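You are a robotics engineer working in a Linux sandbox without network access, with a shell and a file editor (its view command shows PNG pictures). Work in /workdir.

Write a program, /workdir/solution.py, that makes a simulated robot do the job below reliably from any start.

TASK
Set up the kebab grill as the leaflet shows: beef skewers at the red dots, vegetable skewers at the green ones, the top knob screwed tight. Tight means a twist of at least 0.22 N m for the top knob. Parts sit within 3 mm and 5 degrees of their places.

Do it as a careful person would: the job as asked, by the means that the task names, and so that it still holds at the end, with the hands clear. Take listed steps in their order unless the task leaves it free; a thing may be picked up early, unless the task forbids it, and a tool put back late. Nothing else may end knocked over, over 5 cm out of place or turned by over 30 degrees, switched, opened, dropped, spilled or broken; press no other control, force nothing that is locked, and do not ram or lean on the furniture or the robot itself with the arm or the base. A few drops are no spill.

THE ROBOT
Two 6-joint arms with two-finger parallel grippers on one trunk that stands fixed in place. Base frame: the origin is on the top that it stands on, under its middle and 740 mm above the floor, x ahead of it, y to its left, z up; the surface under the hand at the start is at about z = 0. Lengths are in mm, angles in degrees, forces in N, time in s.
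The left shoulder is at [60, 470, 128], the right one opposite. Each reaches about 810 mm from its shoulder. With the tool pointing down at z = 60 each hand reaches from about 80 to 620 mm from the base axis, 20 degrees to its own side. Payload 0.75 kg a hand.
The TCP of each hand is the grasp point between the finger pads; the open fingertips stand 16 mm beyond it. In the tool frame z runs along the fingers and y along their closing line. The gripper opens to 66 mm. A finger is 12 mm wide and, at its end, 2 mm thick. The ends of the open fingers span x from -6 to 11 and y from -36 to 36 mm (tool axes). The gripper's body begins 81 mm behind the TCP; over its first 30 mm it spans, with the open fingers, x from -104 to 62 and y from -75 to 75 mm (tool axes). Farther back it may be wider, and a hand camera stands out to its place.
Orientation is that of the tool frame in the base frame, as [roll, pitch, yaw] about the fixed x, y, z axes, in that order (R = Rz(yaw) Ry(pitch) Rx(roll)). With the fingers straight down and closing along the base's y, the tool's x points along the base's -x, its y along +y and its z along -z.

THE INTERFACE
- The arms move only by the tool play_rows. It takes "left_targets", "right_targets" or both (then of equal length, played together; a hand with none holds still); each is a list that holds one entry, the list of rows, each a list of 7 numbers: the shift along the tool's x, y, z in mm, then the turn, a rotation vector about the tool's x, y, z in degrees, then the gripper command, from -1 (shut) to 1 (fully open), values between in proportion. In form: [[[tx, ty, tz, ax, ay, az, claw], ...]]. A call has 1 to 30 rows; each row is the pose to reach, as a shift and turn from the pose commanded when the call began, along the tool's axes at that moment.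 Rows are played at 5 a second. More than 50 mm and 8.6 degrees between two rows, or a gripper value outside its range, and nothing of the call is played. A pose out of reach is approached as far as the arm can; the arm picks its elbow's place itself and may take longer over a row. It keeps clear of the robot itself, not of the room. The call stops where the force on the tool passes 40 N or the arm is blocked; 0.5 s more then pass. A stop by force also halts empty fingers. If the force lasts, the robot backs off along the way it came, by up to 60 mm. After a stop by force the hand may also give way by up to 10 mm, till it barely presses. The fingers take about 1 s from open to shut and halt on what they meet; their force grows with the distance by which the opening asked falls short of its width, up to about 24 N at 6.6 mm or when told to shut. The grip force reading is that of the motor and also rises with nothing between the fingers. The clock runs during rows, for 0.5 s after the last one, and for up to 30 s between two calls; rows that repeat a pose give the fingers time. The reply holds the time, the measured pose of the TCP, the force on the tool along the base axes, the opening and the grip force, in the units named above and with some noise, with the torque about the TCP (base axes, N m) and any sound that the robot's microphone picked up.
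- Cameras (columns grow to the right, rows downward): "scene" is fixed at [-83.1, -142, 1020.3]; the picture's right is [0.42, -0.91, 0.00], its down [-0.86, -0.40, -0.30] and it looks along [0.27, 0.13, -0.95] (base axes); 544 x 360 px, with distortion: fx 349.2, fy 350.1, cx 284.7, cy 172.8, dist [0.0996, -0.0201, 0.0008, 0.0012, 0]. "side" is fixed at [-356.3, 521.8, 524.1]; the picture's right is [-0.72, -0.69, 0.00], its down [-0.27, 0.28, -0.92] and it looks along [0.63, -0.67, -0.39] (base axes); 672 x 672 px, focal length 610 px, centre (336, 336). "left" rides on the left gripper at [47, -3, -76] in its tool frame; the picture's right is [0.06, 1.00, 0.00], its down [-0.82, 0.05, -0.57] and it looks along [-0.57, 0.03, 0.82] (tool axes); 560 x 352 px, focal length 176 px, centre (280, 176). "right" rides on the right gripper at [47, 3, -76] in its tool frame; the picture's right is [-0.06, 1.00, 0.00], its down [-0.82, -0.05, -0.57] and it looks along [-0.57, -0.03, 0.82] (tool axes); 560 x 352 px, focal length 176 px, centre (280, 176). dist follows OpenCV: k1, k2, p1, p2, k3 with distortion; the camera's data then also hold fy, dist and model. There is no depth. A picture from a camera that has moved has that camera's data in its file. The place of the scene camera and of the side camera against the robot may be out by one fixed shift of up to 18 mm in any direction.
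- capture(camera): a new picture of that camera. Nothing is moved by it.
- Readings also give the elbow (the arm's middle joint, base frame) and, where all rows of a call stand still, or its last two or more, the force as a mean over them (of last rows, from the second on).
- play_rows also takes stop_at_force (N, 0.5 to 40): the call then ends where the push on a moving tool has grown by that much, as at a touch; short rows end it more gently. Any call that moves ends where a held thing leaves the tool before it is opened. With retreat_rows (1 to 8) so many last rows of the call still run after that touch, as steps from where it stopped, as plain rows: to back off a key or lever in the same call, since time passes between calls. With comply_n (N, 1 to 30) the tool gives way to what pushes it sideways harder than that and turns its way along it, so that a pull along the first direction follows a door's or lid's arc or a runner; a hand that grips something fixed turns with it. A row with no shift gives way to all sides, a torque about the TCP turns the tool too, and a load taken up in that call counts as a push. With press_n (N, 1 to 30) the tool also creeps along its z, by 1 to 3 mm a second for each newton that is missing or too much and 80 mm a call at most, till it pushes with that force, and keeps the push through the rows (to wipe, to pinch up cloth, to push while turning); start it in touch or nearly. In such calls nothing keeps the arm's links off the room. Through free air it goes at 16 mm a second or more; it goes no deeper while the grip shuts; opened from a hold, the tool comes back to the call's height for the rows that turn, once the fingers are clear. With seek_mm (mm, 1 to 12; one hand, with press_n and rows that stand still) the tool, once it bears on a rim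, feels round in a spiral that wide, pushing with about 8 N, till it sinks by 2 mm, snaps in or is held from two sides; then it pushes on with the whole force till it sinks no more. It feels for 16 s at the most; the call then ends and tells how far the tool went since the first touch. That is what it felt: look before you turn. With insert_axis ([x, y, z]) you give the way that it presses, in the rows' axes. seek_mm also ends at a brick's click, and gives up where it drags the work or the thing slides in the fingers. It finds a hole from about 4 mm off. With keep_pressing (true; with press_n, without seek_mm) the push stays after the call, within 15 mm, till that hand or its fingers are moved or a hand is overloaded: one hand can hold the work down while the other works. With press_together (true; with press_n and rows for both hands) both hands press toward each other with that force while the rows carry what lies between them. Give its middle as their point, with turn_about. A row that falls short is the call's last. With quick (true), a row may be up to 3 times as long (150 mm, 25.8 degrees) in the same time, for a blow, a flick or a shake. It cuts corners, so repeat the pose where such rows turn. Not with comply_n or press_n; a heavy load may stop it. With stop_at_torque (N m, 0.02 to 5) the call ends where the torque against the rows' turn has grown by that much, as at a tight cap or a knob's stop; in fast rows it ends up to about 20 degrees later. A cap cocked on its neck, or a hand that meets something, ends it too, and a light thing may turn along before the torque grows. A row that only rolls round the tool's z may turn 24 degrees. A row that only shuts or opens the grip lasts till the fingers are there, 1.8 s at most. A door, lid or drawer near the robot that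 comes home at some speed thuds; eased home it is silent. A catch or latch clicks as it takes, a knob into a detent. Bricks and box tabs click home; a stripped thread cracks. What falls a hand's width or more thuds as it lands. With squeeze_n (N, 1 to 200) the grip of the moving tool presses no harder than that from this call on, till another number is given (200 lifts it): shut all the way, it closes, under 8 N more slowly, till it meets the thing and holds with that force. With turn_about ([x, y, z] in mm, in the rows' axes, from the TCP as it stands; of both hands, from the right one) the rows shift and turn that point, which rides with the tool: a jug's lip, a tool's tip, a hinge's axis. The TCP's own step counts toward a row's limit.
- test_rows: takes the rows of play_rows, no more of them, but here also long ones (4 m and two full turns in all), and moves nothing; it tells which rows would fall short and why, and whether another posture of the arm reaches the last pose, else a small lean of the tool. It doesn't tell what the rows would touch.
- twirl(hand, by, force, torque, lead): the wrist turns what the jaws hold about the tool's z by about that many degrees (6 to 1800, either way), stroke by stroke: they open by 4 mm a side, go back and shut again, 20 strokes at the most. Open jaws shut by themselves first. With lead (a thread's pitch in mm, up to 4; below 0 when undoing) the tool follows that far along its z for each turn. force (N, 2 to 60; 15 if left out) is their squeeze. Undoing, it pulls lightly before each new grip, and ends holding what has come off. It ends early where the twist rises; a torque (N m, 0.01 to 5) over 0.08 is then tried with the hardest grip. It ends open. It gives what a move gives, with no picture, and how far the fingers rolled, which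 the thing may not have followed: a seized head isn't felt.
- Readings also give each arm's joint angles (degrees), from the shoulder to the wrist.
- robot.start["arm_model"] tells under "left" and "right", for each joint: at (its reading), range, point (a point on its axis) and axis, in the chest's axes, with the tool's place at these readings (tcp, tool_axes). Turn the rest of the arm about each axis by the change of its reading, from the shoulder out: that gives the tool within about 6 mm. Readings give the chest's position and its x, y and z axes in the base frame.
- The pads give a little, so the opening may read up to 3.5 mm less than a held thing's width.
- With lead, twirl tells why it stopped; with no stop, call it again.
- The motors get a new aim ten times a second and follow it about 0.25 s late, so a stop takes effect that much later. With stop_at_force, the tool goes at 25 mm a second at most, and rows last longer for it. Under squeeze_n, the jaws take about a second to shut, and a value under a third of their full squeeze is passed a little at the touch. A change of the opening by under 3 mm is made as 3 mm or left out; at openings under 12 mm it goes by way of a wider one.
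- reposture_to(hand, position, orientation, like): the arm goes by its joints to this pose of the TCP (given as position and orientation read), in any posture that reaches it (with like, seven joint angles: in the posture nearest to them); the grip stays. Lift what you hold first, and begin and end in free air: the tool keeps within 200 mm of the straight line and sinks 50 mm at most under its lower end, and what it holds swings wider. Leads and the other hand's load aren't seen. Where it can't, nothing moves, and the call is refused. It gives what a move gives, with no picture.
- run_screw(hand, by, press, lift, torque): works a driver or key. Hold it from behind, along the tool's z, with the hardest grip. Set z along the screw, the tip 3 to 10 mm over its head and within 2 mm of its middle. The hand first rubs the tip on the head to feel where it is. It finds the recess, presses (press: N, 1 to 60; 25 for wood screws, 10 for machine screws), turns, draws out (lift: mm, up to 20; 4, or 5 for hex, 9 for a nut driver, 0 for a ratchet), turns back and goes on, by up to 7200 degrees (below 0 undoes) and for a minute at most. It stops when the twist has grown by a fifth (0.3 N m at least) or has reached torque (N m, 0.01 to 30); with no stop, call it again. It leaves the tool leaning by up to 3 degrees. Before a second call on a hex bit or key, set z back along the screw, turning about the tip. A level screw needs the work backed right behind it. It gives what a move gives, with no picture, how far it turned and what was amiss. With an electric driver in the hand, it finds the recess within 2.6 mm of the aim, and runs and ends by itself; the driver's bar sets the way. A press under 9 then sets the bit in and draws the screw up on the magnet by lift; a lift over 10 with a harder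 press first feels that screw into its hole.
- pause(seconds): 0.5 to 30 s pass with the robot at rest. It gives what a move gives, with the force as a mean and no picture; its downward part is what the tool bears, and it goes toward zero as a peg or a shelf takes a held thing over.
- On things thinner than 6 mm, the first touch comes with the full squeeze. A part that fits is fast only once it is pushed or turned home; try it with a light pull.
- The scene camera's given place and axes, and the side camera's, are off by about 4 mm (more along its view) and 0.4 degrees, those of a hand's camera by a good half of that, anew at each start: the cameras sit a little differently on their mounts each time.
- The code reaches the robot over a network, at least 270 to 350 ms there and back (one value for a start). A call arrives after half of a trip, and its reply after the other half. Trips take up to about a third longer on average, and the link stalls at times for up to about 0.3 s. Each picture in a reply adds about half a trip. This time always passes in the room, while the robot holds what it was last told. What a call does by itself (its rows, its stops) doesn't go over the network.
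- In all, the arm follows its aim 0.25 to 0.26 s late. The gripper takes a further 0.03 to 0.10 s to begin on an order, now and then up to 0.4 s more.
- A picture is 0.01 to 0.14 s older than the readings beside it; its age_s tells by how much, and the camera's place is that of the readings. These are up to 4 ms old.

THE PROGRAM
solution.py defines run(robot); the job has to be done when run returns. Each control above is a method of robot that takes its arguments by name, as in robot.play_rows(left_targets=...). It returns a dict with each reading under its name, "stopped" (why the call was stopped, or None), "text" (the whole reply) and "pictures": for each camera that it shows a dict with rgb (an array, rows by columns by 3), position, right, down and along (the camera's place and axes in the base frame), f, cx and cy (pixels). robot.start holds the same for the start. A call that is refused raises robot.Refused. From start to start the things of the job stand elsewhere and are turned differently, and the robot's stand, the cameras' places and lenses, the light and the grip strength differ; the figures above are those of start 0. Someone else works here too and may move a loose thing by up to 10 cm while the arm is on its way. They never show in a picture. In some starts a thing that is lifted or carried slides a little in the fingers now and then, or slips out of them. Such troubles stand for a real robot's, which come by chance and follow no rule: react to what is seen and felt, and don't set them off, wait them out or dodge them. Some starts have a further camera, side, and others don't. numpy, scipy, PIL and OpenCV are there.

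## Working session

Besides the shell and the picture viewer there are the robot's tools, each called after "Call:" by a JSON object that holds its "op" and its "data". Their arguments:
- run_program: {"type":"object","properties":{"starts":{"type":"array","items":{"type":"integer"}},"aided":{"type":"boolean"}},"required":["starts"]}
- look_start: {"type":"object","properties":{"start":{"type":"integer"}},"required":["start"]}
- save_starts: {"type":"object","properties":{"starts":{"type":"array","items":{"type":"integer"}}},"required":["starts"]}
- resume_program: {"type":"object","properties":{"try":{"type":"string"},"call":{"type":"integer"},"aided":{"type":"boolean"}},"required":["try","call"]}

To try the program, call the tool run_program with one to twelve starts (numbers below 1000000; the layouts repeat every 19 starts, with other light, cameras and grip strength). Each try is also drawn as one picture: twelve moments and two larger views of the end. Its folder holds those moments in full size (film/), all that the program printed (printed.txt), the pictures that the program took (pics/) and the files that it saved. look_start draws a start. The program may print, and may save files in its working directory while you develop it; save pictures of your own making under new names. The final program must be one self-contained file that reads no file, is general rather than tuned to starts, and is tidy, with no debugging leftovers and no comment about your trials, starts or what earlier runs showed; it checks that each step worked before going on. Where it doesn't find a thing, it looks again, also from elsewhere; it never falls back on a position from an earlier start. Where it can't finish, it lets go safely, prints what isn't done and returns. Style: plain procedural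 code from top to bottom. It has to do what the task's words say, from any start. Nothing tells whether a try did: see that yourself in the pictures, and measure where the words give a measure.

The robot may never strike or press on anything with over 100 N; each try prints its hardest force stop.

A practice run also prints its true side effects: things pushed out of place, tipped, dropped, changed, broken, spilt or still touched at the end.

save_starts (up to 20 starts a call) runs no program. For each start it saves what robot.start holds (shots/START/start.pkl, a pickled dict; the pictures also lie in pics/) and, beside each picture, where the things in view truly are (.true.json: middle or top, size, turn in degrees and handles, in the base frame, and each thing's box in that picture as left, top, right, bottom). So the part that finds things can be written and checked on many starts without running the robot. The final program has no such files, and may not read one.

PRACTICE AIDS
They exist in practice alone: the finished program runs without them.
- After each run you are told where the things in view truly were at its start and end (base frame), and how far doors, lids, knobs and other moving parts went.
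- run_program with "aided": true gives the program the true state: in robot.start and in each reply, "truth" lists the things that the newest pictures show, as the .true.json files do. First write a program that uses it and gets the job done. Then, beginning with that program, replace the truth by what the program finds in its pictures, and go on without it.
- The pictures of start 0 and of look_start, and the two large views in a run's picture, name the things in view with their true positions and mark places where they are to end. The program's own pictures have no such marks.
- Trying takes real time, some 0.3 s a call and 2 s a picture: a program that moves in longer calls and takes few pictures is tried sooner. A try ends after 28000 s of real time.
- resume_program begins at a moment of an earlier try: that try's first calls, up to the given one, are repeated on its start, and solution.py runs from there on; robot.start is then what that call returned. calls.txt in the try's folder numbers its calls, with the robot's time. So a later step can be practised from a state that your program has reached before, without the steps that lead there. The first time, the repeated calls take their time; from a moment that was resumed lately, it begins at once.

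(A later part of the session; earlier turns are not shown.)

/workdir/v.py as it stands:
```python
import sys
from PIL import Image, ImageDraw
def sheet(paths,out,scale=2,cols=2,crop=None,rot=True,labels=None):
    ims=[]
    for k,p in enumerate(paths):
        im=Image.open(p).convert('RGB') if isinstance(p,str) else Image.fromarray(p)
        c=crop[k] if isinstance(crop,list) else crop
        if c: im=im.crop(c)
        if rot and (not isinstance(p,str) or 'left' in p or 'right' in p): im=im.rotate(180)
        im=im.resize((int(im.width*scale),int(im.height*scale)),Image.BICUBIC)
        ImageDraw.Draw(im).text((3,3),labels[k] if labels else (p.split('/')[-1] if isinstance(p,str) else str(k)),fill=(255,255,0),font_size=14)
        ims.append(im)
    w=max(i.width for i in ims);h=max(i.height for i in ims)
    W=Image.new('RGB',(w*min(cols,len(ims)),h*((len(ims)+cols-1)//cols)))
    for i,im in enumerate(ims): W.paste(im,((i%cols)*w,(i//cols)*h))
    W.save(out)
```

View /workdir/view/a.png

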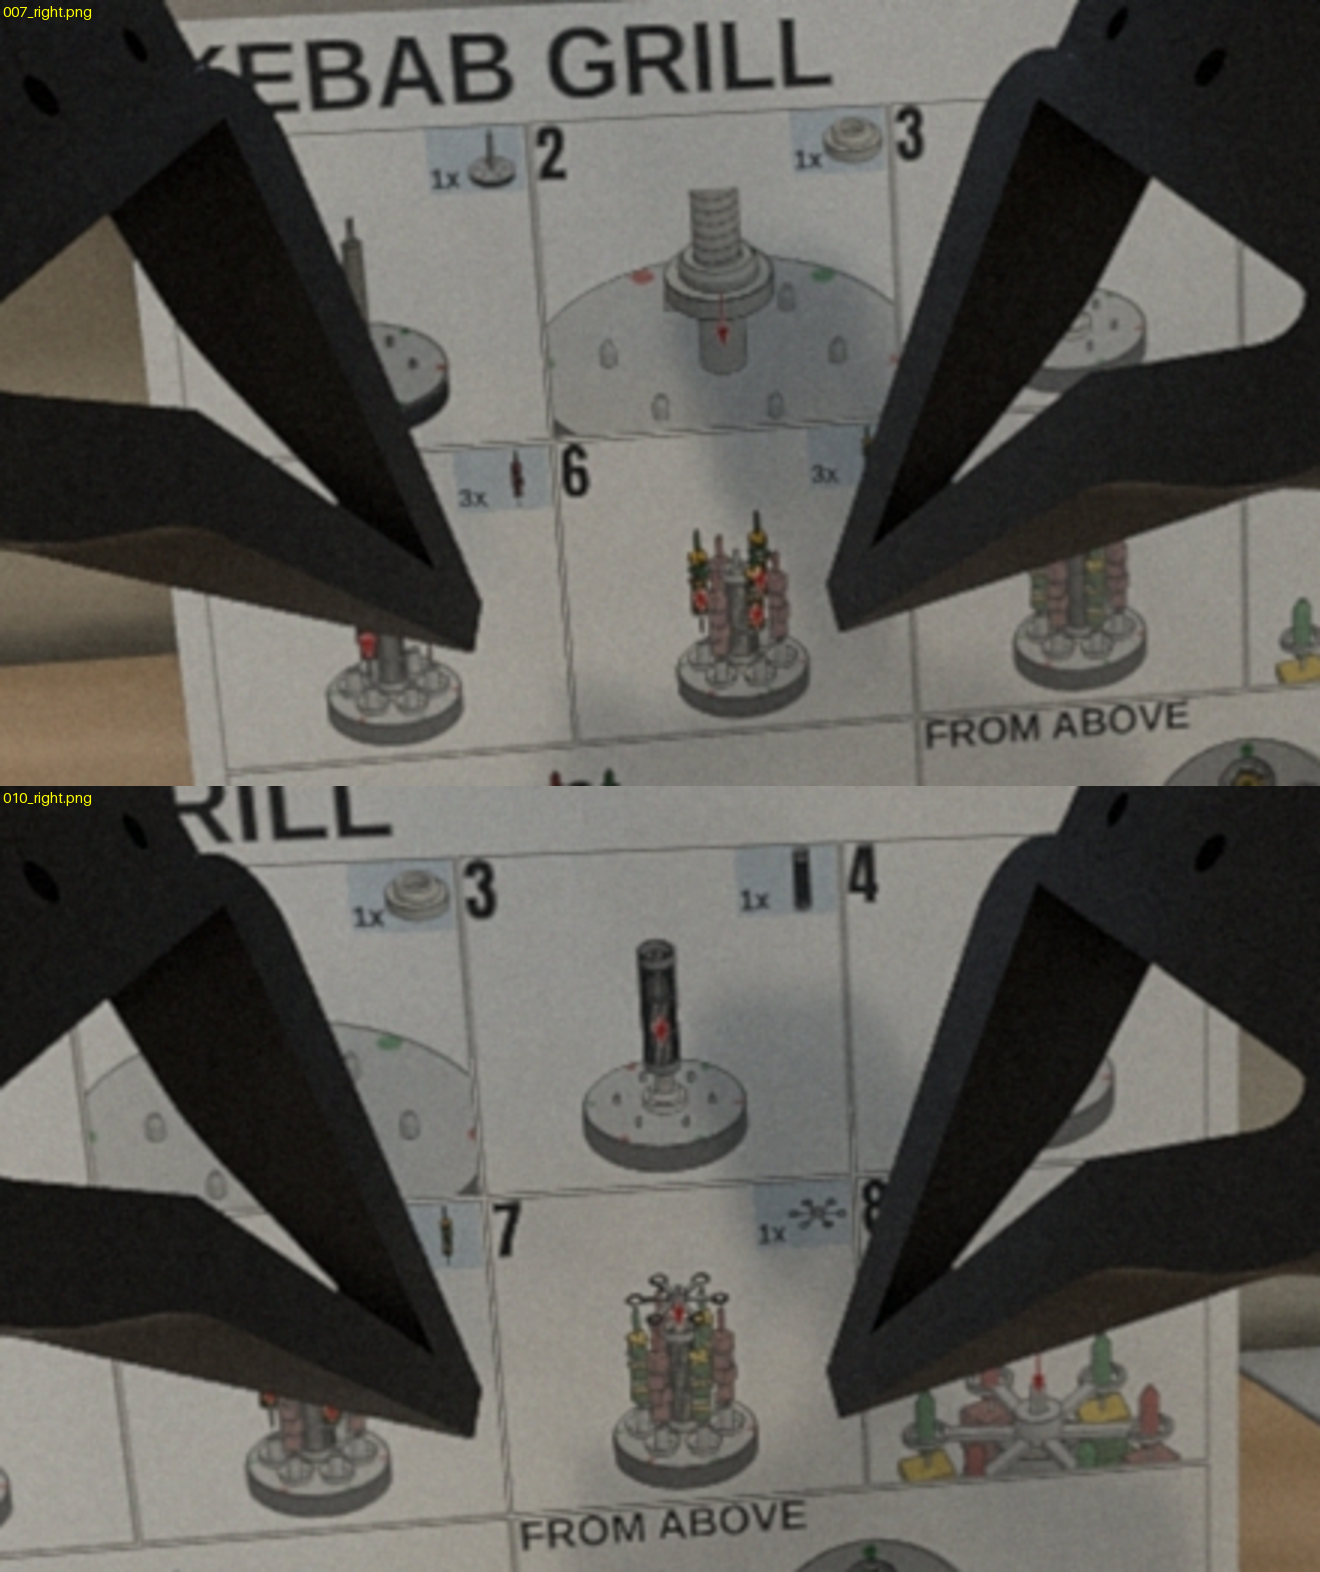

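View /workdir/view/b.png

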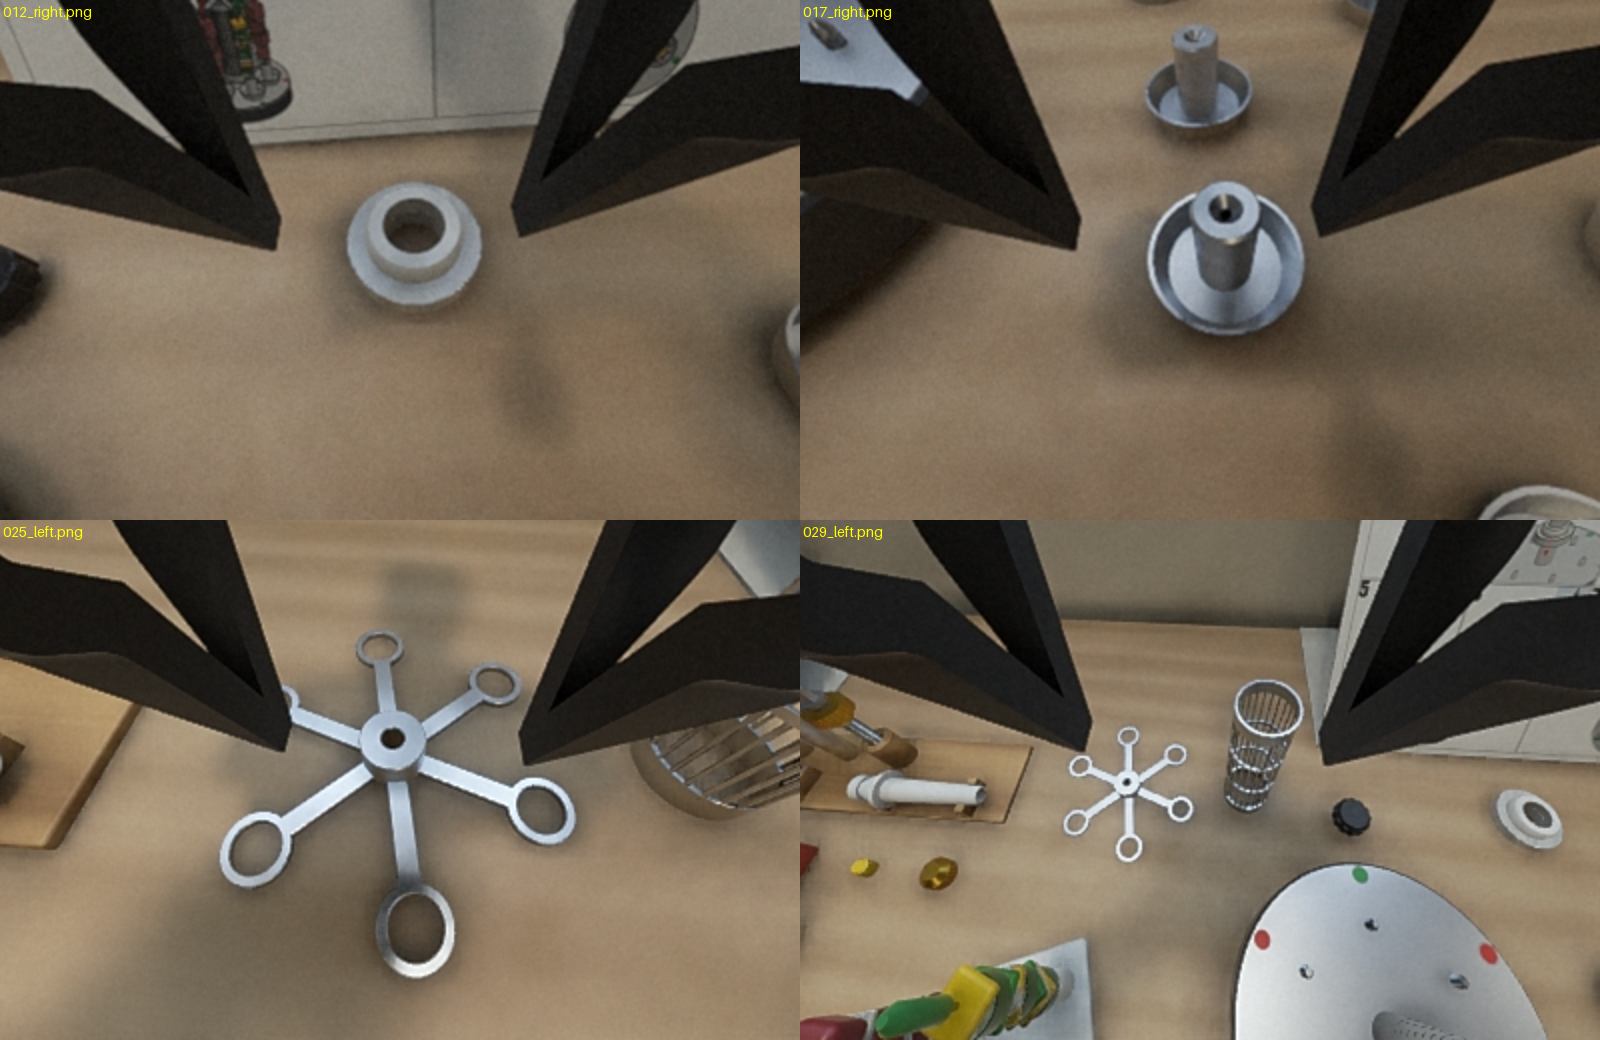

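```bash
cd /workdir; mkdir -p src; cat > src/kin.py <<'EOF'
import numpy as np
import cv2
from scipy.spatial.transform import Rotation as Rot

HANDS = ("left", "right")
SHOULDER = {"left": np.array([60.0, 470.0, 128.0]), "right": np.array([60.0, -470.0, 128.0])}
UPPER, BEND, FORE, TOOL = 305.85, np.radians(11.227), 300.0, 199.7
QMIN = np.radians([-175, -104, 2, -175, -105, -175.0])
QMAX = np.radians([175, 70, 178, 175, 126, 175.0])


def rx(a):
    c, s = np.cos(a), np.sin(a)
    return np.array([[1, 0, 0], [0, c, -s], [0, s, c]])


def ry(a):
    c, s = np.cos(a), np.sin(a)
    return np.array([[c, 0, s], [0, 1, 0], [-s, 0, c]])


def rz(a):
    c, s = np.cos(a), np.sin(a)
    return np.array([[c, -s, 0], [s, c, 0], [0, 0, 1]])


def frame(p=(0, 0, 0), R=None):
    T = np.eye(4)
    T[:3, 3] = p
    if R is not None:
        T[:3, :3] = R
    return T


def inv(T):
    return frame(-T[:3, :3].T @ T[:3, 3], T[:3, :3].T)


def apply(T, P):
    return np.asarray(P) @ T[:3, :3].T + T[:3, 3]


def rotvec(R):
    return cv2.Rodrigues(np.ascontiguousarray(R))[0].ravel() if np.trace(R) < 2.99 else \
        0.5 * np.array([R[2, 1] - R[1, 2], R[0, 2] - R[2, 0], R[1, 0] - R[0, 1]])


def rotmat(v):
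    return cv2.Rodrigues(np.asarray(v, float))[0]


def wrap(a):
    return (a + np.pi) % (2 * np.pi) - np.pi


def links(h, q):
    """Frames of upper arm, forearm, rolled forearm, wrist and tool; each has z along its link."""
    R1 = rz(q[0]) @ ry(q[1])
    elbow = SHOULDER[h] + UPPER * (R1 @ [np.sin(BEND), 0, np.cos(BEND)])
    R2 = R1 @ ry(q[2])
    wrist = elbow + FORE * R2[:, 2]
    R3 = R2 @ rz(q[3])
    R4 = R3 @ ry(q[4])
    R5 = R4 @ rz(q[5])
    return [frame(SHOULDER[h], R1), frame(elbow, R2), frame(wrist, R3), frame(wrist, R4),
            frame(wrist + TOOL * R4[:, 2], R5)]


def fk(h, q):
    return links(h, q)[-1]


def ik(h, T, like=None):
    """Elbow-up joint angles for a tool pose, or None out of reach."""
    w = T[:3, 3] - TOOL * T[:3, 2] - SHOULDER[h]
    r, d = np.hypot(w[0], w[1]), np.linalg.norm(w)
    c = (d * d - UPPER ** 2 - FORE ** 2) / (2 * UPPER * FORE)
    if abs(c) > 1:
        return None
    e = np.arccos(c)
    s = np.arctan2(r, w[2]) - np.arctan2(FORE * np.sin(e), UPPER + FORE * c)
    q = [np.arctan2(w[1], w[0]), s - BEND, e + BEND]
    M = (rz(q[0]) @ ry(q[1] + q[2])).T @ T[:3, :3]
    q = np.array(q + [np.arctan2(M[1, 2], M[0, 2]), np.arccos(np.clip(M[2, 2], -1, 1)), np.arctan2(M[2, 1], -M[2, 0])])
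    if like is not None:
        other = np.r_[q[:3], wrap(q[3] + np.pi), -q[4], wrap(q[5] + np.pi)]
        if np.abs(other - like).sum() < np.abs(q - like).sum():
            q = other
    return q


def jacobian(h, q):
    L = links(h, q)
    p = L[4][:3, 3]
    axes = np.array([[0, 0, 1.0], L[0][:3, 1], L[1][:3, 1], L[1][:3, 2], L[2][:3, 1], L[3][:3, 2]])
    at = np.array([SHOULDER[h], SHOULDER[h], L[1][:3, 3], L[2][:3, 3], L[2][:3, 3], L[2][:3, 3]])
    return np.vstack([np.cross(axes, p - at).T, axes.T])


def read_pose(reply, h):
    return frame(reply[h + "_position"], Rot.from_euler("xyz", reply[h + "_orientation"], degrees=True).as_matrix())


def read_joints(reply, h):
    a = np.radians(reply[h + "_joint angles"])
    s = -1 if h == "left" else 1
    return np.array([s * a[0], a[1], a[3], s * a[4], a[5], s * a[6]])


def tool_axes(azimuth, tilt, roll=0.0):
    """Tool pointing down, its tip swung toward azimuth by tilt; at roll 0 the camera is underneath."""
    return rz(azimuth) @ ry(np.pi - tilt) @ rz(roll)
EOF
python3 -c "
import sys; sys.path.insert(0,'src')
from kin import *
import pickle
np.set_printoptions(precision=2,suppress=True)
for s in (0,1,4):
  st=pickle.load(open(f'shots/{s}/start.pkl','rb'))
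  for h in HANDS:
    T=read_pose(st,h); print(np.degrees(ik(h,T)),np.degrees(read_joints(st,h)), fk(h,read_joints(st,h))[:3,3]-T[:3,3])
    p=st['pictures'][h]; C=frame(p['position'],np.array([p['right'],p['down'],p['along']]).T); print((inv(T)@C)[:3].ravel().round(3), p['f'])
"
```

```text
[-49.7    3.31  83.51  -0.01  94.24 -49.49] [-49.7   3.4  83.4  -0.   94.4 -49.4] [-0.02  0.04  0.03]
[  0.06  -0.82  -0.57  47.33   1.     0.05   0.03  -3.29  -0.    -0.57
   0.82 -76.88] 175.9
[ 61.21  23.78  45.95  -0.05 111.39  60.89] [ 61.2  23.8  45.9   0.  111.4  60.8] [-0.03  0.14  0.07]
[ -0.06  -0.82  -0.57  47.14   1.    -0.05  -0.04   2.92   0.    -0.57
   0.82 -75.55] 175.9
[-11.97   1.12  86.15   0.07  93.87 -11.97] [-12.    1.1  86.1   0.1  93.9 -11.9] [-0.01 -0.04  0.39]
[  0.06  -0.82  -0.57  47.08   1.     0.05   0.04  -3.4   -0.    -0.57
   0.82 -76.53] 175.9
[ 63.22  37.07  32.    -0.02 112.27  62.8 ] [ 63.2  37.   32.2   0.1 112.2  62.7] [-0.3  -0.09 -0.36]
[ -0.06  -0.82  -0.57  47.06   1.    -0.05  -0.03   2.55  -0.    -0.57
   0.82 -75.28] 175.9
[-49.23   0.08  81.73  -0.01  99.25 -49.13] [-49.2   0.1  81.7  -0.   99.3 -49.1] [0.17 0.15 0.02]
[  0.06  -0.82  -0.58  46.93   1.     0.05   0.03  -3.31  -0.    -0.58
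   0.82 -76.59] 175.9
[ 62.36  33.95  32.21   0.06 115.23  61.98] [ 62.4  33.9  32.3   0.1 115.2  61.9] [-0.45  0.06  0.01]
[ -0.06  -0.81  -0.58  47.59   1.    -0.05  -0.04   2.85  -0.    -0.58
   0.82 -75.4 ] 175.9
```

```bash
cd /workdir; cat > src/exp_common.py <<'EOF'
import pickle, time
LOG=[]
class Rec:
    def __init__(s,robot): s.r=robot; s.start=robot.start; s.Refused=robot.Refused; LOG.append(('start',{},robot.start,None))
    def __getattr__(s,n):
        def f(**k):
            out=getattr(s.r,n)(**k); LOG.append((n,k,out,{h:CMD[h].copy() for h in CMD})); return out
        return f
CMD={}
def dump(): pickle.dump(LOG,open('log.pkl','wb'))
def rows_to(h,Ts,g):
    rows=[]
    for T in Ts:
        D=inv(CMD[h])@T
        rows.append([float(x) for x in list(D[:3,3])+list(np.degrees(rotvec(D[:3,:3])))+[g]])
    CMD[h]=Ts[-1]
    return rows
def line(A,B,step=30,rs=6):
    D=inv(A)@B; rv=rotvec(D[:3,:3])
    n=int(max(1,np.ceil(np.linalg.norm(D[:3,3])/step),np.ceil(np.degrees(np.linalg.norm(rv))/rs)))
    return [A@frame(D[:3,3]*i/n,rotmat(rv*i/n)) for i in range(1,n+1)]
def jline(h,A,B):
    a,b=ik(h,A),ik(h,B)
    n=int(max(1,np.ceil(np.linalg.norm(A[:3,3]-B[:3,3])/30),np.ceil(np.degrees(np.abs(a-b).max())/5)))
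    return [fk(h,a+(b-a)*i/n) for i in range(1,n+1)]
def play(robot,h,Ts,g=1,**k):
    for i in range(0,len(Ts),28):
        r=robot.play_rows(**{h+'_targets':[rows_to(h,Ts[i:i+28],g)]},**k)
    return r
def go(robot,h,T,g=1,**k):
    assert ik(h,T) is not None,(h,T)
    r=play(robot,h,jline(h,CMD[h],T),g,**k)
    print(h,T[:3,3].round(1),'err',(read_pose(r,h)[:3,3]-T[:3,3]).round(1),np.degrees(ik(h,read_pose(r,h))-ik(h,T)).round(2),r[h+'_force'],r['clock'],r['stopped'])
    return r
def repost(robot,h,T):
    CMD[h]=T
    r=robot.reposture_to(hand=h,position=[float(x) for x in T[:3,3]],orientation=[float(x) for x in Rot.from_matrix(T[:3,:3]).as_euler('xyz',degrees=True)])
    print('repost',h,T[:3,3].round(1),'err',(read_pose(r,h)[:3,3]-T[:3,3]).round(1),np.degrees(ik(h,read_pose(r,h))-ik(h,T)).round(2),r[h+'_force'],r['clock'],r['stopped'])
    return r
def P(x,y,z,az,tilt,roll=0): return frame([x,y,z],tool_axes(*np.radians([az,tilt,roll])))
def cam_pose(h,pic0,r0,eye,target,spin=0):
    C=frame(pic0['position'],np.array([pic0['right'],pic0['down'],pic0['along']]).T)
    X=inv(read_pose(r0,h))@C
    a=np.array(target,float)-eye; a/=np.linalg.norm(a)
    d=np.array([0,0,1.0])-a*a[2]; d/=np.linalg.norm(d)
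    return frame(eye,np.array([np.cross(d,a),d,a]).T@rz(spin))@inv(X)
EOF
cat > src/exp2.py <<'EOF'
def run(robot):
    robot=Rec(robot)
    try: main(robot)
    finally: dump()
def main(robot):
    r=robot.start
    t0=time.time()
    for h in HANDS: CMD[h]=read_pose(r,h)
    r=repost(robot,'left',P(290,250,300,-50,10)); print(r['text'])
    r=repost(robot,'right',P(280,-170,300,50,10))
    # friction
    for base in [P(280,-170,300,50,10),P(330,-170,150,50,30)]:
        go(robot,'right',base); q0=ik('right',base)
        for a in list(np.arange(0.25,2.1,0.25))+list(np.arange(1.75,-2.1,-0.25))+list(np.arange(-1.75,0.1,0.25)):
            r=play(robot,'right',[fk('right',q0+np.radians(a)*np.array([1,1,-1,1,1,1]))])
            print('fr %5.2f'%a,np.degrees(ik('right',read_pose(r,'right'))-q0).round(2),r['right_force'],r['right_moment'])
    print('real',time.time()-t0)
    go(robot,'right',P(280,-170,300,50,10))
    # views of the base
    for T in [P(300,-90,290,60,10),P(250,-130,200,70,20),P(330,-140,150,90,10),P(190,-100,160,30,0),P(250,-130,300,70,20),P(300,-70,300,60,35,90),P(280,-110,300,60,40,170),P(260,-160,150,60,40,170),P(260,-160,300,60,40,170),P(280,-170,300,50,10)]:
        go(robot,'right',T); robot.capture(camera='right')
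    go(robot,'right',P(200,-300,300,50,10))
    for T in [P(300,90,280,-60,10),P(330,60,290,-60,30),P(220,60,290,-20,10),P(300,70,300,-60,35,-90),P(280,90,300,-60,40,-170),P(280,200,330,-60,10)]:
        go(robot,'left',T); robot.capture(camera='left')
    print('real',time.time()-t0)
    robot.capture(camera='scene');robot.capture(camera='side')
    # the left gripper seen by the right camera
    eye=np.array([280,-60,400.])
    T=cam_pose('right',robot.start['pictures']['right'],robot.start,eye,[280,200,400]); print(T)
    go(robot,'right',T)
    for az in (0,-90,-170):
        go(robot,'left',P(280,200,320,az,0)); robot.capture(camera='right'); robot.capture(camera='side')
    print('real',time.time()-t0)
EOF
cat src/kin.py src/exp_common.py src/exp2.py > solution.py
```

```text
(no output)
```

Call:
{"op": "run_program", "data": {"starts": [0]}}

```text
start 0: the program ran to its end; ended at 171 s after 116 calls; force stops 0; side effects: none; picture: runs/003_start0/film.png
truly, at the start (base frame, mm): kebab grill base middle [310.0, -8.0, 127.0], turned -89.0 degrees; heater collar middle [470.0, -193.0, 10.0], turned -79.0 degrees; heater guard middle [482.0, 81.0, 82.0], turned 88.0 degrees; drip cup middle [156.0, -282.0, 21.0], turned -40.0 degrees; beef skewer middle [181.0, 241.0, 107.0], turned -70.0 degrees; drip cup middle [235.0, -370.0, 21.0], turned 145.0 degrees; vegetable skewer middle [202.0, 182.0, 107.0], turned -70.0 degrees; drip cup middle [408.0, -336.0, 21.0], turned -175.0 degrees; beef skewer middle [261.0, 203.0, 107.0], turned -70.0 degrees; drip cup middle [245.0, -218.0, 21.0], turned 139.0 degrees; vegetable skewer middle [240.0, 262.0, 107.0], turned -70.0 degrees; drip cup middle [331.0, -214.0, 21.0], turned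 -30.0 degrees; beef skewer middle [298.0, 283.0, 107.0], turned -70.0 degrees; drip cup middle [143.0, -20.0, 21.0], turned -140.0 degrees; vegetable skewer middle [319.0, 225.0, 107.0], turned -70.0 degrees; top star middle [478.0, 203.0, 8.0], turned 101.0 degrees
truly, at the end (base frame, mm): kebab grill base middle [310.0, -8.0, 127.0], turned -89.0 degrees; heater collar middle [470.0, -193.0, 10.0], turned -79.0 degrees; heater guard middle [482.0, 81.0, 82.0], turned 88.0 degrees; drip cup middle [156.0, -282.0, 21.0], turned -40.0 degrees; beef skewer middle [181.0, 241.0, 107.0], turned -70.0 degrees; drip cup middle [235.0, -370.0, 21.0], turned 145.0 degrees; vegetable skewer middle [202.0, 182.0, 107.0], turned -70.0 degrees; drip cup middle [408.0, -336.0, 21.0], turned -175.0 degrees; beef skewer middle [261.0, 203.0, 107.0], turned -70.0 degrees; drip cup middle [245.0, -218.0, 21.0], turned 139.0 degrees; vegetable skewer middle [240.0, 262.0, 107.0], turned -70.0 degrees; drip cup middle [331.0, -214.0, 21.0], turned -30.0 degrees; beef skewer middle [298.0, 283.0, 107.0], turned -70.0 degrees; drip cup middle [143.0, -20.0, 21.0], turned -140.0 degrees; vegetable skewer middle [319.0, 225.0, 107.0], turned -70.0 degrees; top star middle [478.0, 203.0, 8.0], turned 101.0 degrees
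 -0.08  0.45  0.08] [2.2, 2.9, 0.4] 85.9 None
right [ 330. -140.  150.] err [-4.5 -1.7 -7.4] [ 0.33  0.27  0.98 -0.07 -0.11  0.4 ] [-3.1, -3.0, -1.6] 88.8 None
right [ 190. -100.  160.] err [ -0.2  -3.1 -15.1] [-0.11  1.43  1.05 -0.03 -0.36 -0.32] [0.2, 0.3, -0.9] 93.8 None
right [ 250. -130.  300.] err [ -1.7   0.  -15. ] [ 0.31  0.91  1.41 -0.18 -0.01  0.37] [0.4, 0.1, -2.2] 97.6 None
right [300. -70. 300.] err [ -3.7  -0.4 -10.2] [ 0.31  0.32  0.98  0.15  0.31 -0.33] [-2.4, -2.4, -1.5] 103.1 None
right [ 280. -110.  300.] err [ -1.5   2.5 -11.3] [ 0.4   1.01  0.47 -0.13  0.16 -0.38] [1.9, 2.7, 1.6] 107.7 None
right [ 260. -160.  150.] err [-1.7 -0.8 -6.8] [-0.05  0.76  0.16  0.76  0.42 -0.74] [0.5, 4.1, 1.1] 110.4 None
right [ 260. -160.  300.] err [ -0.4  -0.6 -14.9] [-0.35  0.74  1.45  0.8  -0.2  -0.81] [0.0, -0.2, -2.2] 113.2 None
right [ 280. -170.  300.] err [-2.4 -0.2 -7.1] [ 0.27  0.23  0.99  0.03 -0.02  0.38] [-2.2, -3.5, -2.7] 122.1 None
right [ 200. -300.  300.] err [ 1.7  1.9 -2.5] [ 0.15  0.86 -0.16 -0.2   0.1   0.03] [0.4, 1.8, 1.1] 124.6 None
left [300.  90. 280.] err [-1.   2.7 -8. ] [0.06 0.17 1.16 0.04 0.17 0.17] [-1.8, 3.8, -3.3] 126.7 None
left [330.  60. 290.] err [  0.1  -2.6 -15.6] [-0.19  1.53  0.26  0.08  0.41 -0.4 ] [1.4, -4.1, 1.5] 129.0 None
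left [220.  60. 290.] err [-0.5  1.3 -8.9] [ 0.19  0.15  1.42 -0.45 -0.34  0.5 ] [-1.6, 3.2, -2.3] 132.6 None
left [300.  70. 300.] err [  0.   -3.1 -13.8] [-0.29  1.62 -0.15  0.24  0.82  0.39] [3.0, -3.1, 1.8] 135.5 None
left [280.  90. 300.] err [  3.2  -0.8 -11.5] [ 0.34  1.22  0.2  -0.1   0.28  0.28] [3.1, -2.0, 0.2] 140.4 None
left [280. 200. 330.] err [-1.2  0.1 -7.8] [-0.17  0.14  1.29  0.05 -0.31 -0.32] [-1.9, 0.8, -3.0] 149.9 None
real 163.48844838142395
[[ 6.00889626e-02 -9.98168619e-01 -9.56032421e-04  2.80015140e+02]
 [-5.73605115e-01 -3.52894993e-02  8.18366075e-01  2.89732900e+01]
 [-8.16919424e-01 -4.86393918e-02 -5.74589422e-01  3.95238470e+02]
 [ 0.00000000e+00  0.00000000e+00  0.00000000e+00  1.00000000e+00]]
right [280.   29.  395.2] err [  3.2  -1.8 -13.9] [-0.35  0.28  1.35 -0.27  0.46  0.17] [-2.0, -3.3, -2.5] 155.0 None
left [280. 200. 320.] err [-0.1  1.8 -5.8] [ 0.19  0.09  1.06 -0.04 -0.09  0.19] [-2.4, 3.5, -2.3] 158.5 None
left [280. 200. 320.] err [ 0.7 -0.5 -5.6] [ 0.06  0.57  0.43 -0.05  0.06 -0.56] [0.0, -0.1, -0.4] 164.0 None
left [280. 200. 320.] err [ 0.4 -0.4 -5.6] [ 0.03  0.59  0.41 -0.05  0.17 -0.37] [-2.0, 2.5, -1.3] 169.3 None
real 204.4118902683258
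```

```bash
cd /workdir; d=$(ls -d runs/* | tail -1); ls $d; cut -c1-200 $d/printed.txt
```

```text
calls.txt
film
film.png
log.pkl
pics
printed.txt
solution.py
repost left [290. 250. 300.] err [ 1.1 -2.5 -6.8] [-0.21  1.21 -0.02  0.03  0.32 -0.28] [1.6, -2.1, 2.1] 1.7 None
clock: 1.7
left_position: [291.1, 247.5, 293.2]
left_orientation: [-179.8, 8.5, 130.1]
left_force: [1.6, -2.1, 2.1]
left_moment: [-0.04, -0.04, 0.03]
left_opening: 66.1
left_grasp_force: 0.1
left_joint angles: [43.2, -11.8, 0.0, 90.9, 1.2, 92.5, -6.7]
left_elbow: [58.1, 471.8, 434.1]
right_position: [277.9, -72.8, 282.7]
right_orientation: [-179.1, -0.6, -179.6]
right_force: [1.4, 2.2, 1.1]
right_moment: [-0.06, 0.0, -0.02]
right_opening: 66.1
right_grasp_force: 0.1
right_joint angles: [61.2, 23.8, 0.0, 45.9, 0.1, 111.4, 60.8]
right_elbow: [144.9, -316.0, 377.9]
chest position: [-0.0, 0.2, 127.9]
chest axes: [[1.0, 0.0, 0.0], [0.0, 1.0, 0.0], [0.0, 0.0, 1.0]]
repost right [ 280. -170.  300.] err [-0.3  4.1 -9. ] [ 0.33  1.49 -0.18  0.14  0.48  0.65] [1.9, 3.3, 2.2] 3.5 None
right [ 280. -170.  300.] err [ 0.1  3.4 -9.8] [0.24 1.4  0.09 0.09 0.31 0.26] [2.2, 3.0, 1.9] 4.6 None
fr  0.25 [0.23 1.4  0.12 0.1  0.27 0.25] [2.6, 3.3, 2.5] [0.02, 0.02, 0.0]
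fr  0.50 [0.26 1.37 0.1  0.29 0.51 0.38] [1.0, 1.0, 0.6] [-0.06, -0.04, 0.02]
fr  0.75 [0.56 1.32 0.2  0.46 0.75 0.8 ] [-0.2, -1.5, -2.2] [0.0, -0.06, 0.02]
fr  1.00 [ 0.61  1.34 -0.2   0.87  1.09  0.77] [-2.1, -2.3, -2.6] [0.02, -0.03, -0.03]
fr  1.25 [ 0.97  1.37 -0.27  0.96  1.13  0.84] [-1.1, -1.8, -1.3] [0.01, -0.02, 0.04]
fr  1.50 [ 1.06  1.61 -0.35  1.36  1.33  1.16] [-1.0, -3.6, -1.9] [0.04, -0.04, 0.03]
fr  1.75 [ 1.36  1.88 -0.61  1.73  1.57  1.59] [-1.7, -3.3, -1.9] [0.05, -0.06, 0.03]
fr  2.00 [ 1.68  2.21 -0.96  1.87  2.08  1.74] [-1.3, -2.2, -2.2] [0.02, -0.09, -0.01]
fr  1.75 [ 1.73  2.26 -1.06  1.81  1.63  1.76] [1.3, 0.0, -0.2] [-0.02, 0.06, 0.0]
fr  1.50 [ 1.65  2.29 -0.99  1.71  1.44  1.68] [1.3, 2.7, 2.5] [-0.03, 0.04, -0.04]
fr  1.25 [ 1.39  2.23 -0.92  1.55  1.35  1.3 ] [1.1, 2.2, 1.0] [-0.05, 0.04, -0.05]
fr  1.00 [ 1.23  2.03 -0.54  1.04  0.93  1.1 ] [2.5, 3.4, 2.1] [-0.02, 0.09, -0.01]
fr  0.75 [ 1.01  2.01 -0.48  0.98  0.9   0.78] [1.0, 2.1, 0.9] [0.04, -0.03, -0.03]
fr  0.50 [ 0.79  1.84 -0.39  0.49  0.72  0.54] [2.5, 3.0, 2.5] [-0.05, 0.06, 0.02]
fr  0.25 [ 0.4   1.71 -0.17  0.48  0.53  0.54] [1.8, 3.0, 1.7] [-0.01, 0.02, -0.01]
fr  0.00 [0.24 1.38 0.11 0.12 0.21 0.06] [2.2, 4.1, 2.4] [-0.07, 0.06, -0.04]
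fr -0.25 [-0.26  1.16  0.25 -0.04  0.1  -0.34] [3.3, 3.6, 1.7] [-0.04, 0.06, -0.04]
fr -0.50 [-0.25  0.73  0.67 -0.24 -0.29 -0.54] [1.7, 2.6, 2.0] [-0.06, 0.03, -0.02]
fr -0.75 [-0.41  0.38  1.01 -0.67 -0.65 -0.51] [1.4, 2.5, 2.0] [-0.02, 0.08, -0.04]
fr -1.00 [-0.97  0.22  1.22 -0.61 -0.81 -0.86] [1.6, 3.6, 2.1] [-0.04, 0.04, -0.05]
fr -1.25 [-0.99 -0.03  1.36 -1.01 -0.97 -0.99] [1.3, 1.9, 2.0] [-0.04, 0.1, -0.01]
fr -1.50 [-1.12 -0.27  1.59 -1.29 -1.35 -1.22] [2.7, 2.8, 1.6] [-0.01, 0.09, -0.04]
fr -1.75 [-1.63 -0.36  1.77 -1.3  -1.46 -1.71] [1.8, 2.1, 0.9] [0.01, -0.01, -0.02]
fr -2.00 [-1.67 -0.82  2.14 -1.58 -1.87 -1.94] [2.4, 2.5, 2.7] [-0.03, 0.08, 0.0]
fr -1.75 [-1.65 -0.85  2.22 -1.69 -1.61 -1.84] [0.1, 0.8, 1.2] [0.03, -0.04, 0.06]
fr -1.50 [-1.68 -0.88  2.24 -1.65 -1.59 -1.47] [0.6, 0.3, 0.7] [-0.03, 0.03, 0.05]
fr -1.25 [-1.49 -0.84  2.12 -1.37 -1.53 -1.38] [0.7, 0.2, 0.3] [-0.03, 0.07, 0.03]
fr -1.00 [-1.16 -0.85  2.14 -1.3  -0.93 -1.07] [-1.4, -3.1, -1.9] [-0.03, -0.06, 0.0]
fr -0.75 [-1.06 -0.84  2.16 -1.05 -0.97 -0.77] [-1.2, -1.8, -2.6] [-0.07, 0.0, 0.03]
fr -0.50 [-0.92 -0.42  1.73 -0.45 -0.68 -0.61] [-2.7, -2.3, -2.9] [0.0, -0.01, -0.01]
fr -0.25 [-0.57 -0.3   1.69 -0.44 -0.67 -0.66] [-1.3, -2.5, -2.5] [0.02, -0.01, 0.06]
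fr  0.00 [-0.21  0.2   1.18 -0.1  -0.17 -0.09] [-0.4, -1.4, -1.5] [-0.04, 0.0, 0.02]
right [ 330. -170.  150.] err [-2.7  1.  -9.7] [ 0.38  1.34 -0.14 -0.05  0.7   0.26] [1.6, 3.0, -0.1] 43.2 None
fr  0.25 [ 0.29  1.28  0.07  0.46  0.27 -0.14] [1.6, 1.5, 0.1] [-0.06, 0.04, 0.0]
fr  0.50 [0.32 1.28 0.08 0.05 0.43 0.82] [1.2, 0.1, -0.5] [0.06, -0.05, 0.01]
fr  0.75 [0.37 1.27 0.08 0.66 0.47 0.58] [0.9, 0.0, -0.1] [0.0, -0.03, 0.0]
fr  1.00 [0.76 1.29 0.07 0.99 0.75 1.02] [0.0, -1.2, 0.2] [0.02, -0.04, -0.01]
fr  1.25 [ 0.96  1.45 -0.29  1.12  1.44  1.3 ] [-1.2, -2.7, -0.7] [-0.01, -0.01, 0.02]
fr  1.50 [ 1.23  1.77 -0.37  1.64  1.41  1.22] [-1.8, -1.9, 1.0] [-0.08, 0.03, 0.0]
fr  1.75 [ 1.48  1.93 -0.57  1.47  1.63  1.77] [-1.2, -2.5, -0.2] [0.04, -0.04, 0.02]
fr  2.00 [ 1.66  2.22 -0.84  1.95  2.01  1.77] [-2.2, -2.4, -0.4] [0.01, -0.06, 0.03]
fr  1.75 [ 1.67  2.2  -0.84  1.79  1.91  1.89] [-0.9, -1.7, -0.2] [-0.07, 0.04, 0.03]
fr  1.50 [ 1.67  2.22 -0.94  1.74  1.92  1.39] [-0.4, -0.3, -0.7] [-0.03, 0.04, 0.02]
fr  1.25 [ 1.66  2.22 -0.87  1.56  1.25  1.4 ] [0.7, 1.6, -0.4] [0.0, 0.08, -0.07]
fr  1.00 [ 1.51  2.23 -0.81  0.86  1.08  1.27] [2.2, 2.3, 0.1] [0.01, 0.08, 0.0]
fr  0.75 [ 1.    2.06 -0.65  1.08  1.01  0.64] [1.6, 3.2, -0.6] [0.0, -0.02, 0.02]
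fr  0.50 [ 0.84  1.69 -0.26  0.98  0.69  0.48] [1.0, 2.8, -0.6] [-0.06, 0.07, -0.02]
fr  0.25 [0.67 1.55 0.02 0.32 0.34 0.3 ] [2.0, 3.5, -0.2] [-0.03, 0.08, -0.03]
fr  0.00 [ 0.23  1.17  0.16  0.41  0.39 -0.24] [1.7, 2.1, 0.1] [-0.01, 0.0, -0.03]
fr -0.25 [ 0.12  0.87  0.57 -0.18 -0.14  0.04] [2.1, 2.5, 0.5] [-0.05, 0.09, 0.03]
fr -0.50 [-0.01  0.65  0.82 -0.7  -0.4  -0.02] [2.3, 1.8, -0.1] [0.02, 0.01, -0.03]
fr -0.75 [-0.5   0.54  0.81 -0.48 -0.38 -0.78] [1.4, 1.5, 0.7] [0.01, -0.03, 0.02]
fr -1.00 [-0.96  0.27  1.1  -0.4  -0.7  -1.43] [2.1, 2.3, -0.1] [-0.07, 0.04, 0.01]
fr -1.25 [-0.97 -0.08  1.31 -1.12 -0.73 -1.47] [2.3, 1.9, 0.4] [-0.03, 0.05, -0.01]
fr -1.50 [-1.12 -0.37  1.76 -1.34 -1.31 -1.5 ] [2.4, 2.0, 0.0] [0.01, 0.02, -0.03]
fr -1.75 [-1.41 -0.63  1.88 -1.73 -1.42 -1.77] [2.6, 3.4, 0.7] [-0.05, 0.02, -0.03]
fr -2.00 [-1.83 -1.04  2.39 -1.63 -1.95 -2.37] [1.9, 2.6, -0.6] [-0.05, 0.05, 0.03]
fr -1.75 [-1.83 -1.08  2.47 -2.01 -1.77 -1.56] [1.0, -0.1, 0.7] [0.04, -0.07, 0.0]
fr -1.50 [-1.8  -1.06  2.38 -1.46 -1.65 -1.37] [-1.0, -1.0, -1.1] [0.06, -0.05, 0.01]
fr -1.25 [-1.73 -1.06  2.36 -1.29 -1.52 -1.54] [-1.3, -1.7, -0.5] [0.0, -0.06, 0.01]
fr -1.00 [-1.14 -0.72  1.95 -1.63 -0.73 -0.52] [-0.7, -2.4, -1.2] [0.04, 0.0, 0.05]
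fr -0.75 [-1.08 -0.56  1.9  -1.2  -0.71 -0.64] [-1.8, -2.1, -1.0] [-0.02, -0.04, 0.03]
fr -0.50 [-0.57 -0.37  1.81 -1.11 -0.8  -0.08] [-2.2, -2.1, -0.3] [-0.02, -0.06, 0.08]
fr -0.25 [-0.39  0.02  1.34 -0.64 -0.29  0.04] [-1.6, -2.4, -1.2] [0.0, -0.08, 0.01]
fr  0.00 [-0.14  0.09  1.18 -0.43 -0.19  0.37] [-0.7, -2.0, -0.5] [-0.09, 0.02, 0.04]
real 62.69850277900696
right [ 280. -170.  300.] err [ 1.2 -3.3 -8.2] [-0.48  0.04  1.43  0.05 -0.37 -0.45] [-1.0, -2.7, -2.9] 81.0 None
right [300. -90. 290.] err [ 3.2 -3.4 -8.5] [-0.68  0.39  0.96  0.24  0.06  0.03] [-2.2, -3.7, -3.2] 82.7 None
right [ 250. -130.  200.] err [ 1.1 -0.8 -9.1] [-0.17  1.24  0.03 -0.08  0.45  0.08] [2.2, 2.9, 0.4] 85.9 None
right [ 330. -140.  150.] err [-4.5 -1.7 -7.4] [ 0.33  0.27  0.98 -0.07 -0.11  0.4 ] [-3.1, -3.0, -1.6] 88.8 None
right [ 190. -100.  160.] err [ -0.2  -3.1 -15.1] [-0.11  1.43  1.05 -0.03 -0.36 -0.32] [0.2, 0.3, -0.9] 93.8 None
right [ 250. -130.  300.] err [ -1.7   0.  -15. ] [ 0.31  0.91  1.41 -0.18 -0.01  0.37] [0.4, 0.1, -2.2] 97.6 None
right [300. -70. 300.] err [ -3.7  -0.4 -10.2] [ 0.31  0.32  0.98  0.15  0.31 -0.33] [-2.4, -2.4, -1.5] 103.1 None
right [ 280. -110.  300.] err [ -1.5   2.5 -11.3] [ 0.4   1.01  0.47 -0.13  0.16 -0.38] [1.9, 2.7, 1.6] 107.7 None
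right [ 260. -160.  150.] err [-1.7 -0.8 -6.8] [-0.05  0.76  0.16  0.76  0.42 -0.74] [0.5, 4.1, 1.1] 110.4 None
right [ 260. -160.  300.] err [ -0.4  -0.6 -14.9] [-0.35  0.74  1.45  0.8  -0.2  -0.81] [0.0, -0.2, -2.2] 113.2 None
right [ 280. -170.  300.] err [-2.4 -0.2 -7.1] [ 0.27  0.23  0.99  0.03 -0.02  0.38] [-2.2, -3.5, -2.7] 122.1 None
right [ 200. -300.  300.] err [ 1.7  1.9 -2.5] [ 0.15  0.86 -0.16 -0.2   0.1   0.03] [0.4, 1.8, 1.1] 124.6 None
left [300.  90. 280.] err [-1.   2.7 -8. ] [0.06 0.17 1.16 0.04 0.17 0.17] [-1.8, 3.8, -3.3] 126.7 None
left [330.  60. 290.] err [  0.1  -2.6 -15.6] [-0.19  1.53  0.26  0.08  0.41 -0.4 ] [1.4, -4.1, 1.5] 129.0 None
left [220.  60. 290.] err [-0.5  1.3 -8.9] [ 0.19  0.15  1.42 -0.45 -0.34  0.5 ] [-1.6, 3.2, -2.3] 132.6 None
left [300.  70. 300.] err [  0.   -3.1 -13.8] [-0.29  1.62 -0.15  0.24  0.82  0.39] [3.0, -3.1, 1.8] 135.5 None
left [280.  90. 300.] err [  3.2  -0.8 -11.5] [ 0.34  1.22  0.2  -0.1   0.28  0.28] [3.1, -2.0, 0.2] 140.4 None
left [280. 200. 330.] err [-1.2  0.1 -7.8] [-0.17  0.14  1.29  0.05 -0.31 -0.32] [-1.9, 0.8, -3.0] 149.9 None
real 163.48844838142395
[[ 6.00889626e-02 -9.98168619e-01 -9.56032421e-04  2.80015140e+02]
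 [-5.73605115e-01 -3.52894993e-02  8.18366075e-01  2.89732900e+01]
 [-8.16919424e-01 -4.86393918e-02 -5.74589422e-01  3.95238470e+02]
 [ 0.00000000e+00  0.00000000e+00  0.00000000e+00  1.00000000e+00]]
right [280.   29.  395.2] err [  3.2  -1.8 -13.9] [-0.35  0.28  1.35 -0.27  0.46  0.17] [-2.0, -3.3, -2.5] 155.0 None
left [280. 200. 320.] err [-0.1  1.8 -5.8] [ 0.19  0.09  1.06 -0.04 -0.09  0.19] [-2.4, 3.5, -2.3] 158.5 None
left [280. 200. 320.] err [ 0.7 -0.5 -5.6] [ 0.06  0.57  0.43 -0.05  0.06 -0.56] [0.0, -0.1, -0.4] 164.0 None
left [280. 200. 320.] err [ 0.4 -0.4 -5.6] [ 0.03  0.59  0.41 -0.05  0.17 -0.37] [-2.0, 2.5, -1.3] 169.3 None
real 204.4118902683258
```

```bash
cd /workdir; ls runs/003_start0/pics/*.png | xargs -n1 basename | tr '\n' ' '; python3 -c "
from v import *
import glob
f=sorted(glob.glob('runs/003_start0/pics/*right.png'))[-3:]
sheet(f,'view/a.png',2.2,3,crop=(170,0,410,300))
f=sorted(glob.glob('runs/003_start0/pics/*side.png'))[-3:]
sheet(f,'view/b.png',1.7,3,crop=(0,0,310,320))
"
```

```text
000_left.png 000_right.png 000_scene.png 000_side.png 086_right.png 088_right.png 091_right.png 094_right.png 096_right.png 099_right.png 101_right.png 104_right.png 106_right.png 110_right.png 114_left.png 116_left.png 118_left.png 121_left.png 123_left.png 127_left.png 128_scene.png 129_side.png 132_right.png 134_side.png 136_right.png 137_side.png 140_right.png 141_side.png 
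```

View /workdir/view/a.png

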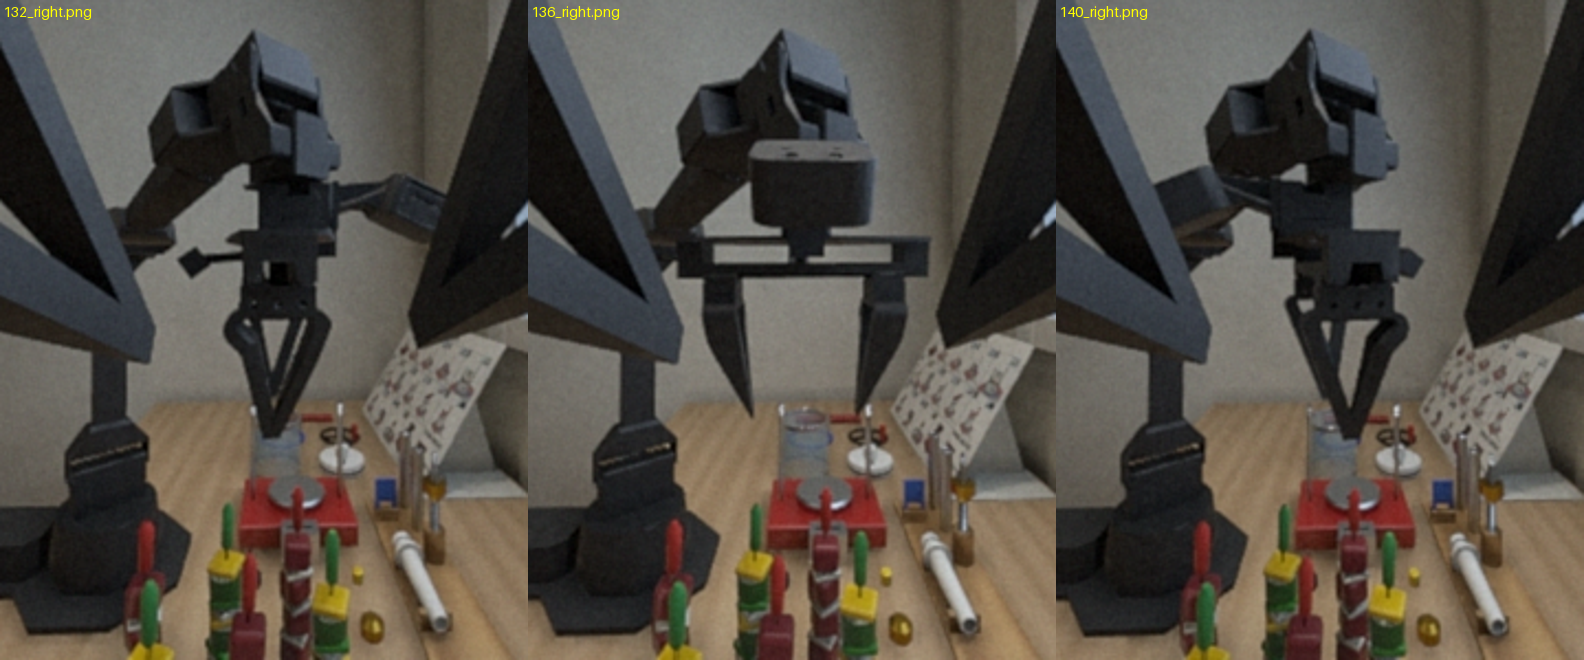

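View /workdir/view/b.png

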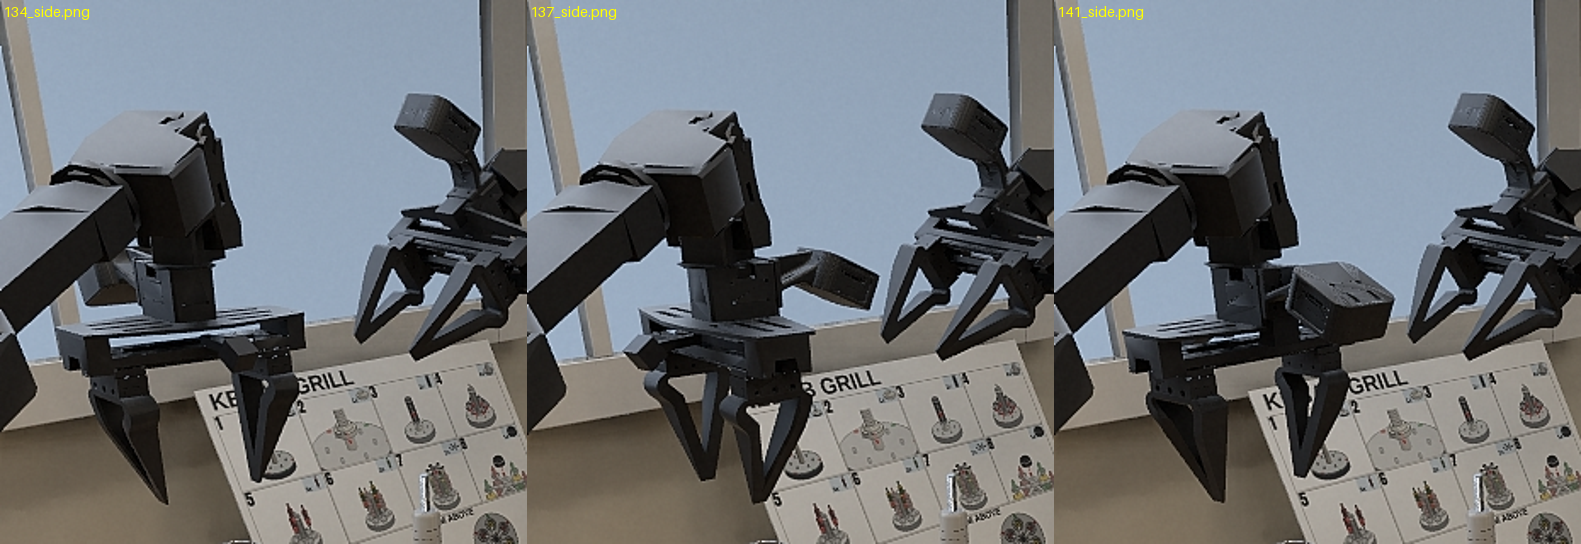

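```bash
cd /workdir; python3 -c "
from v import *
import glob
d='runs/003_start0/pics/'
f=[d+x+'.png' for x in '086_right 088_right 091_right 094_right 099_right 101_right 104_right 116_left 123_left'.split()]
sheet(f,'view/a.png',1,3)
"
```

```text
(no output)
```

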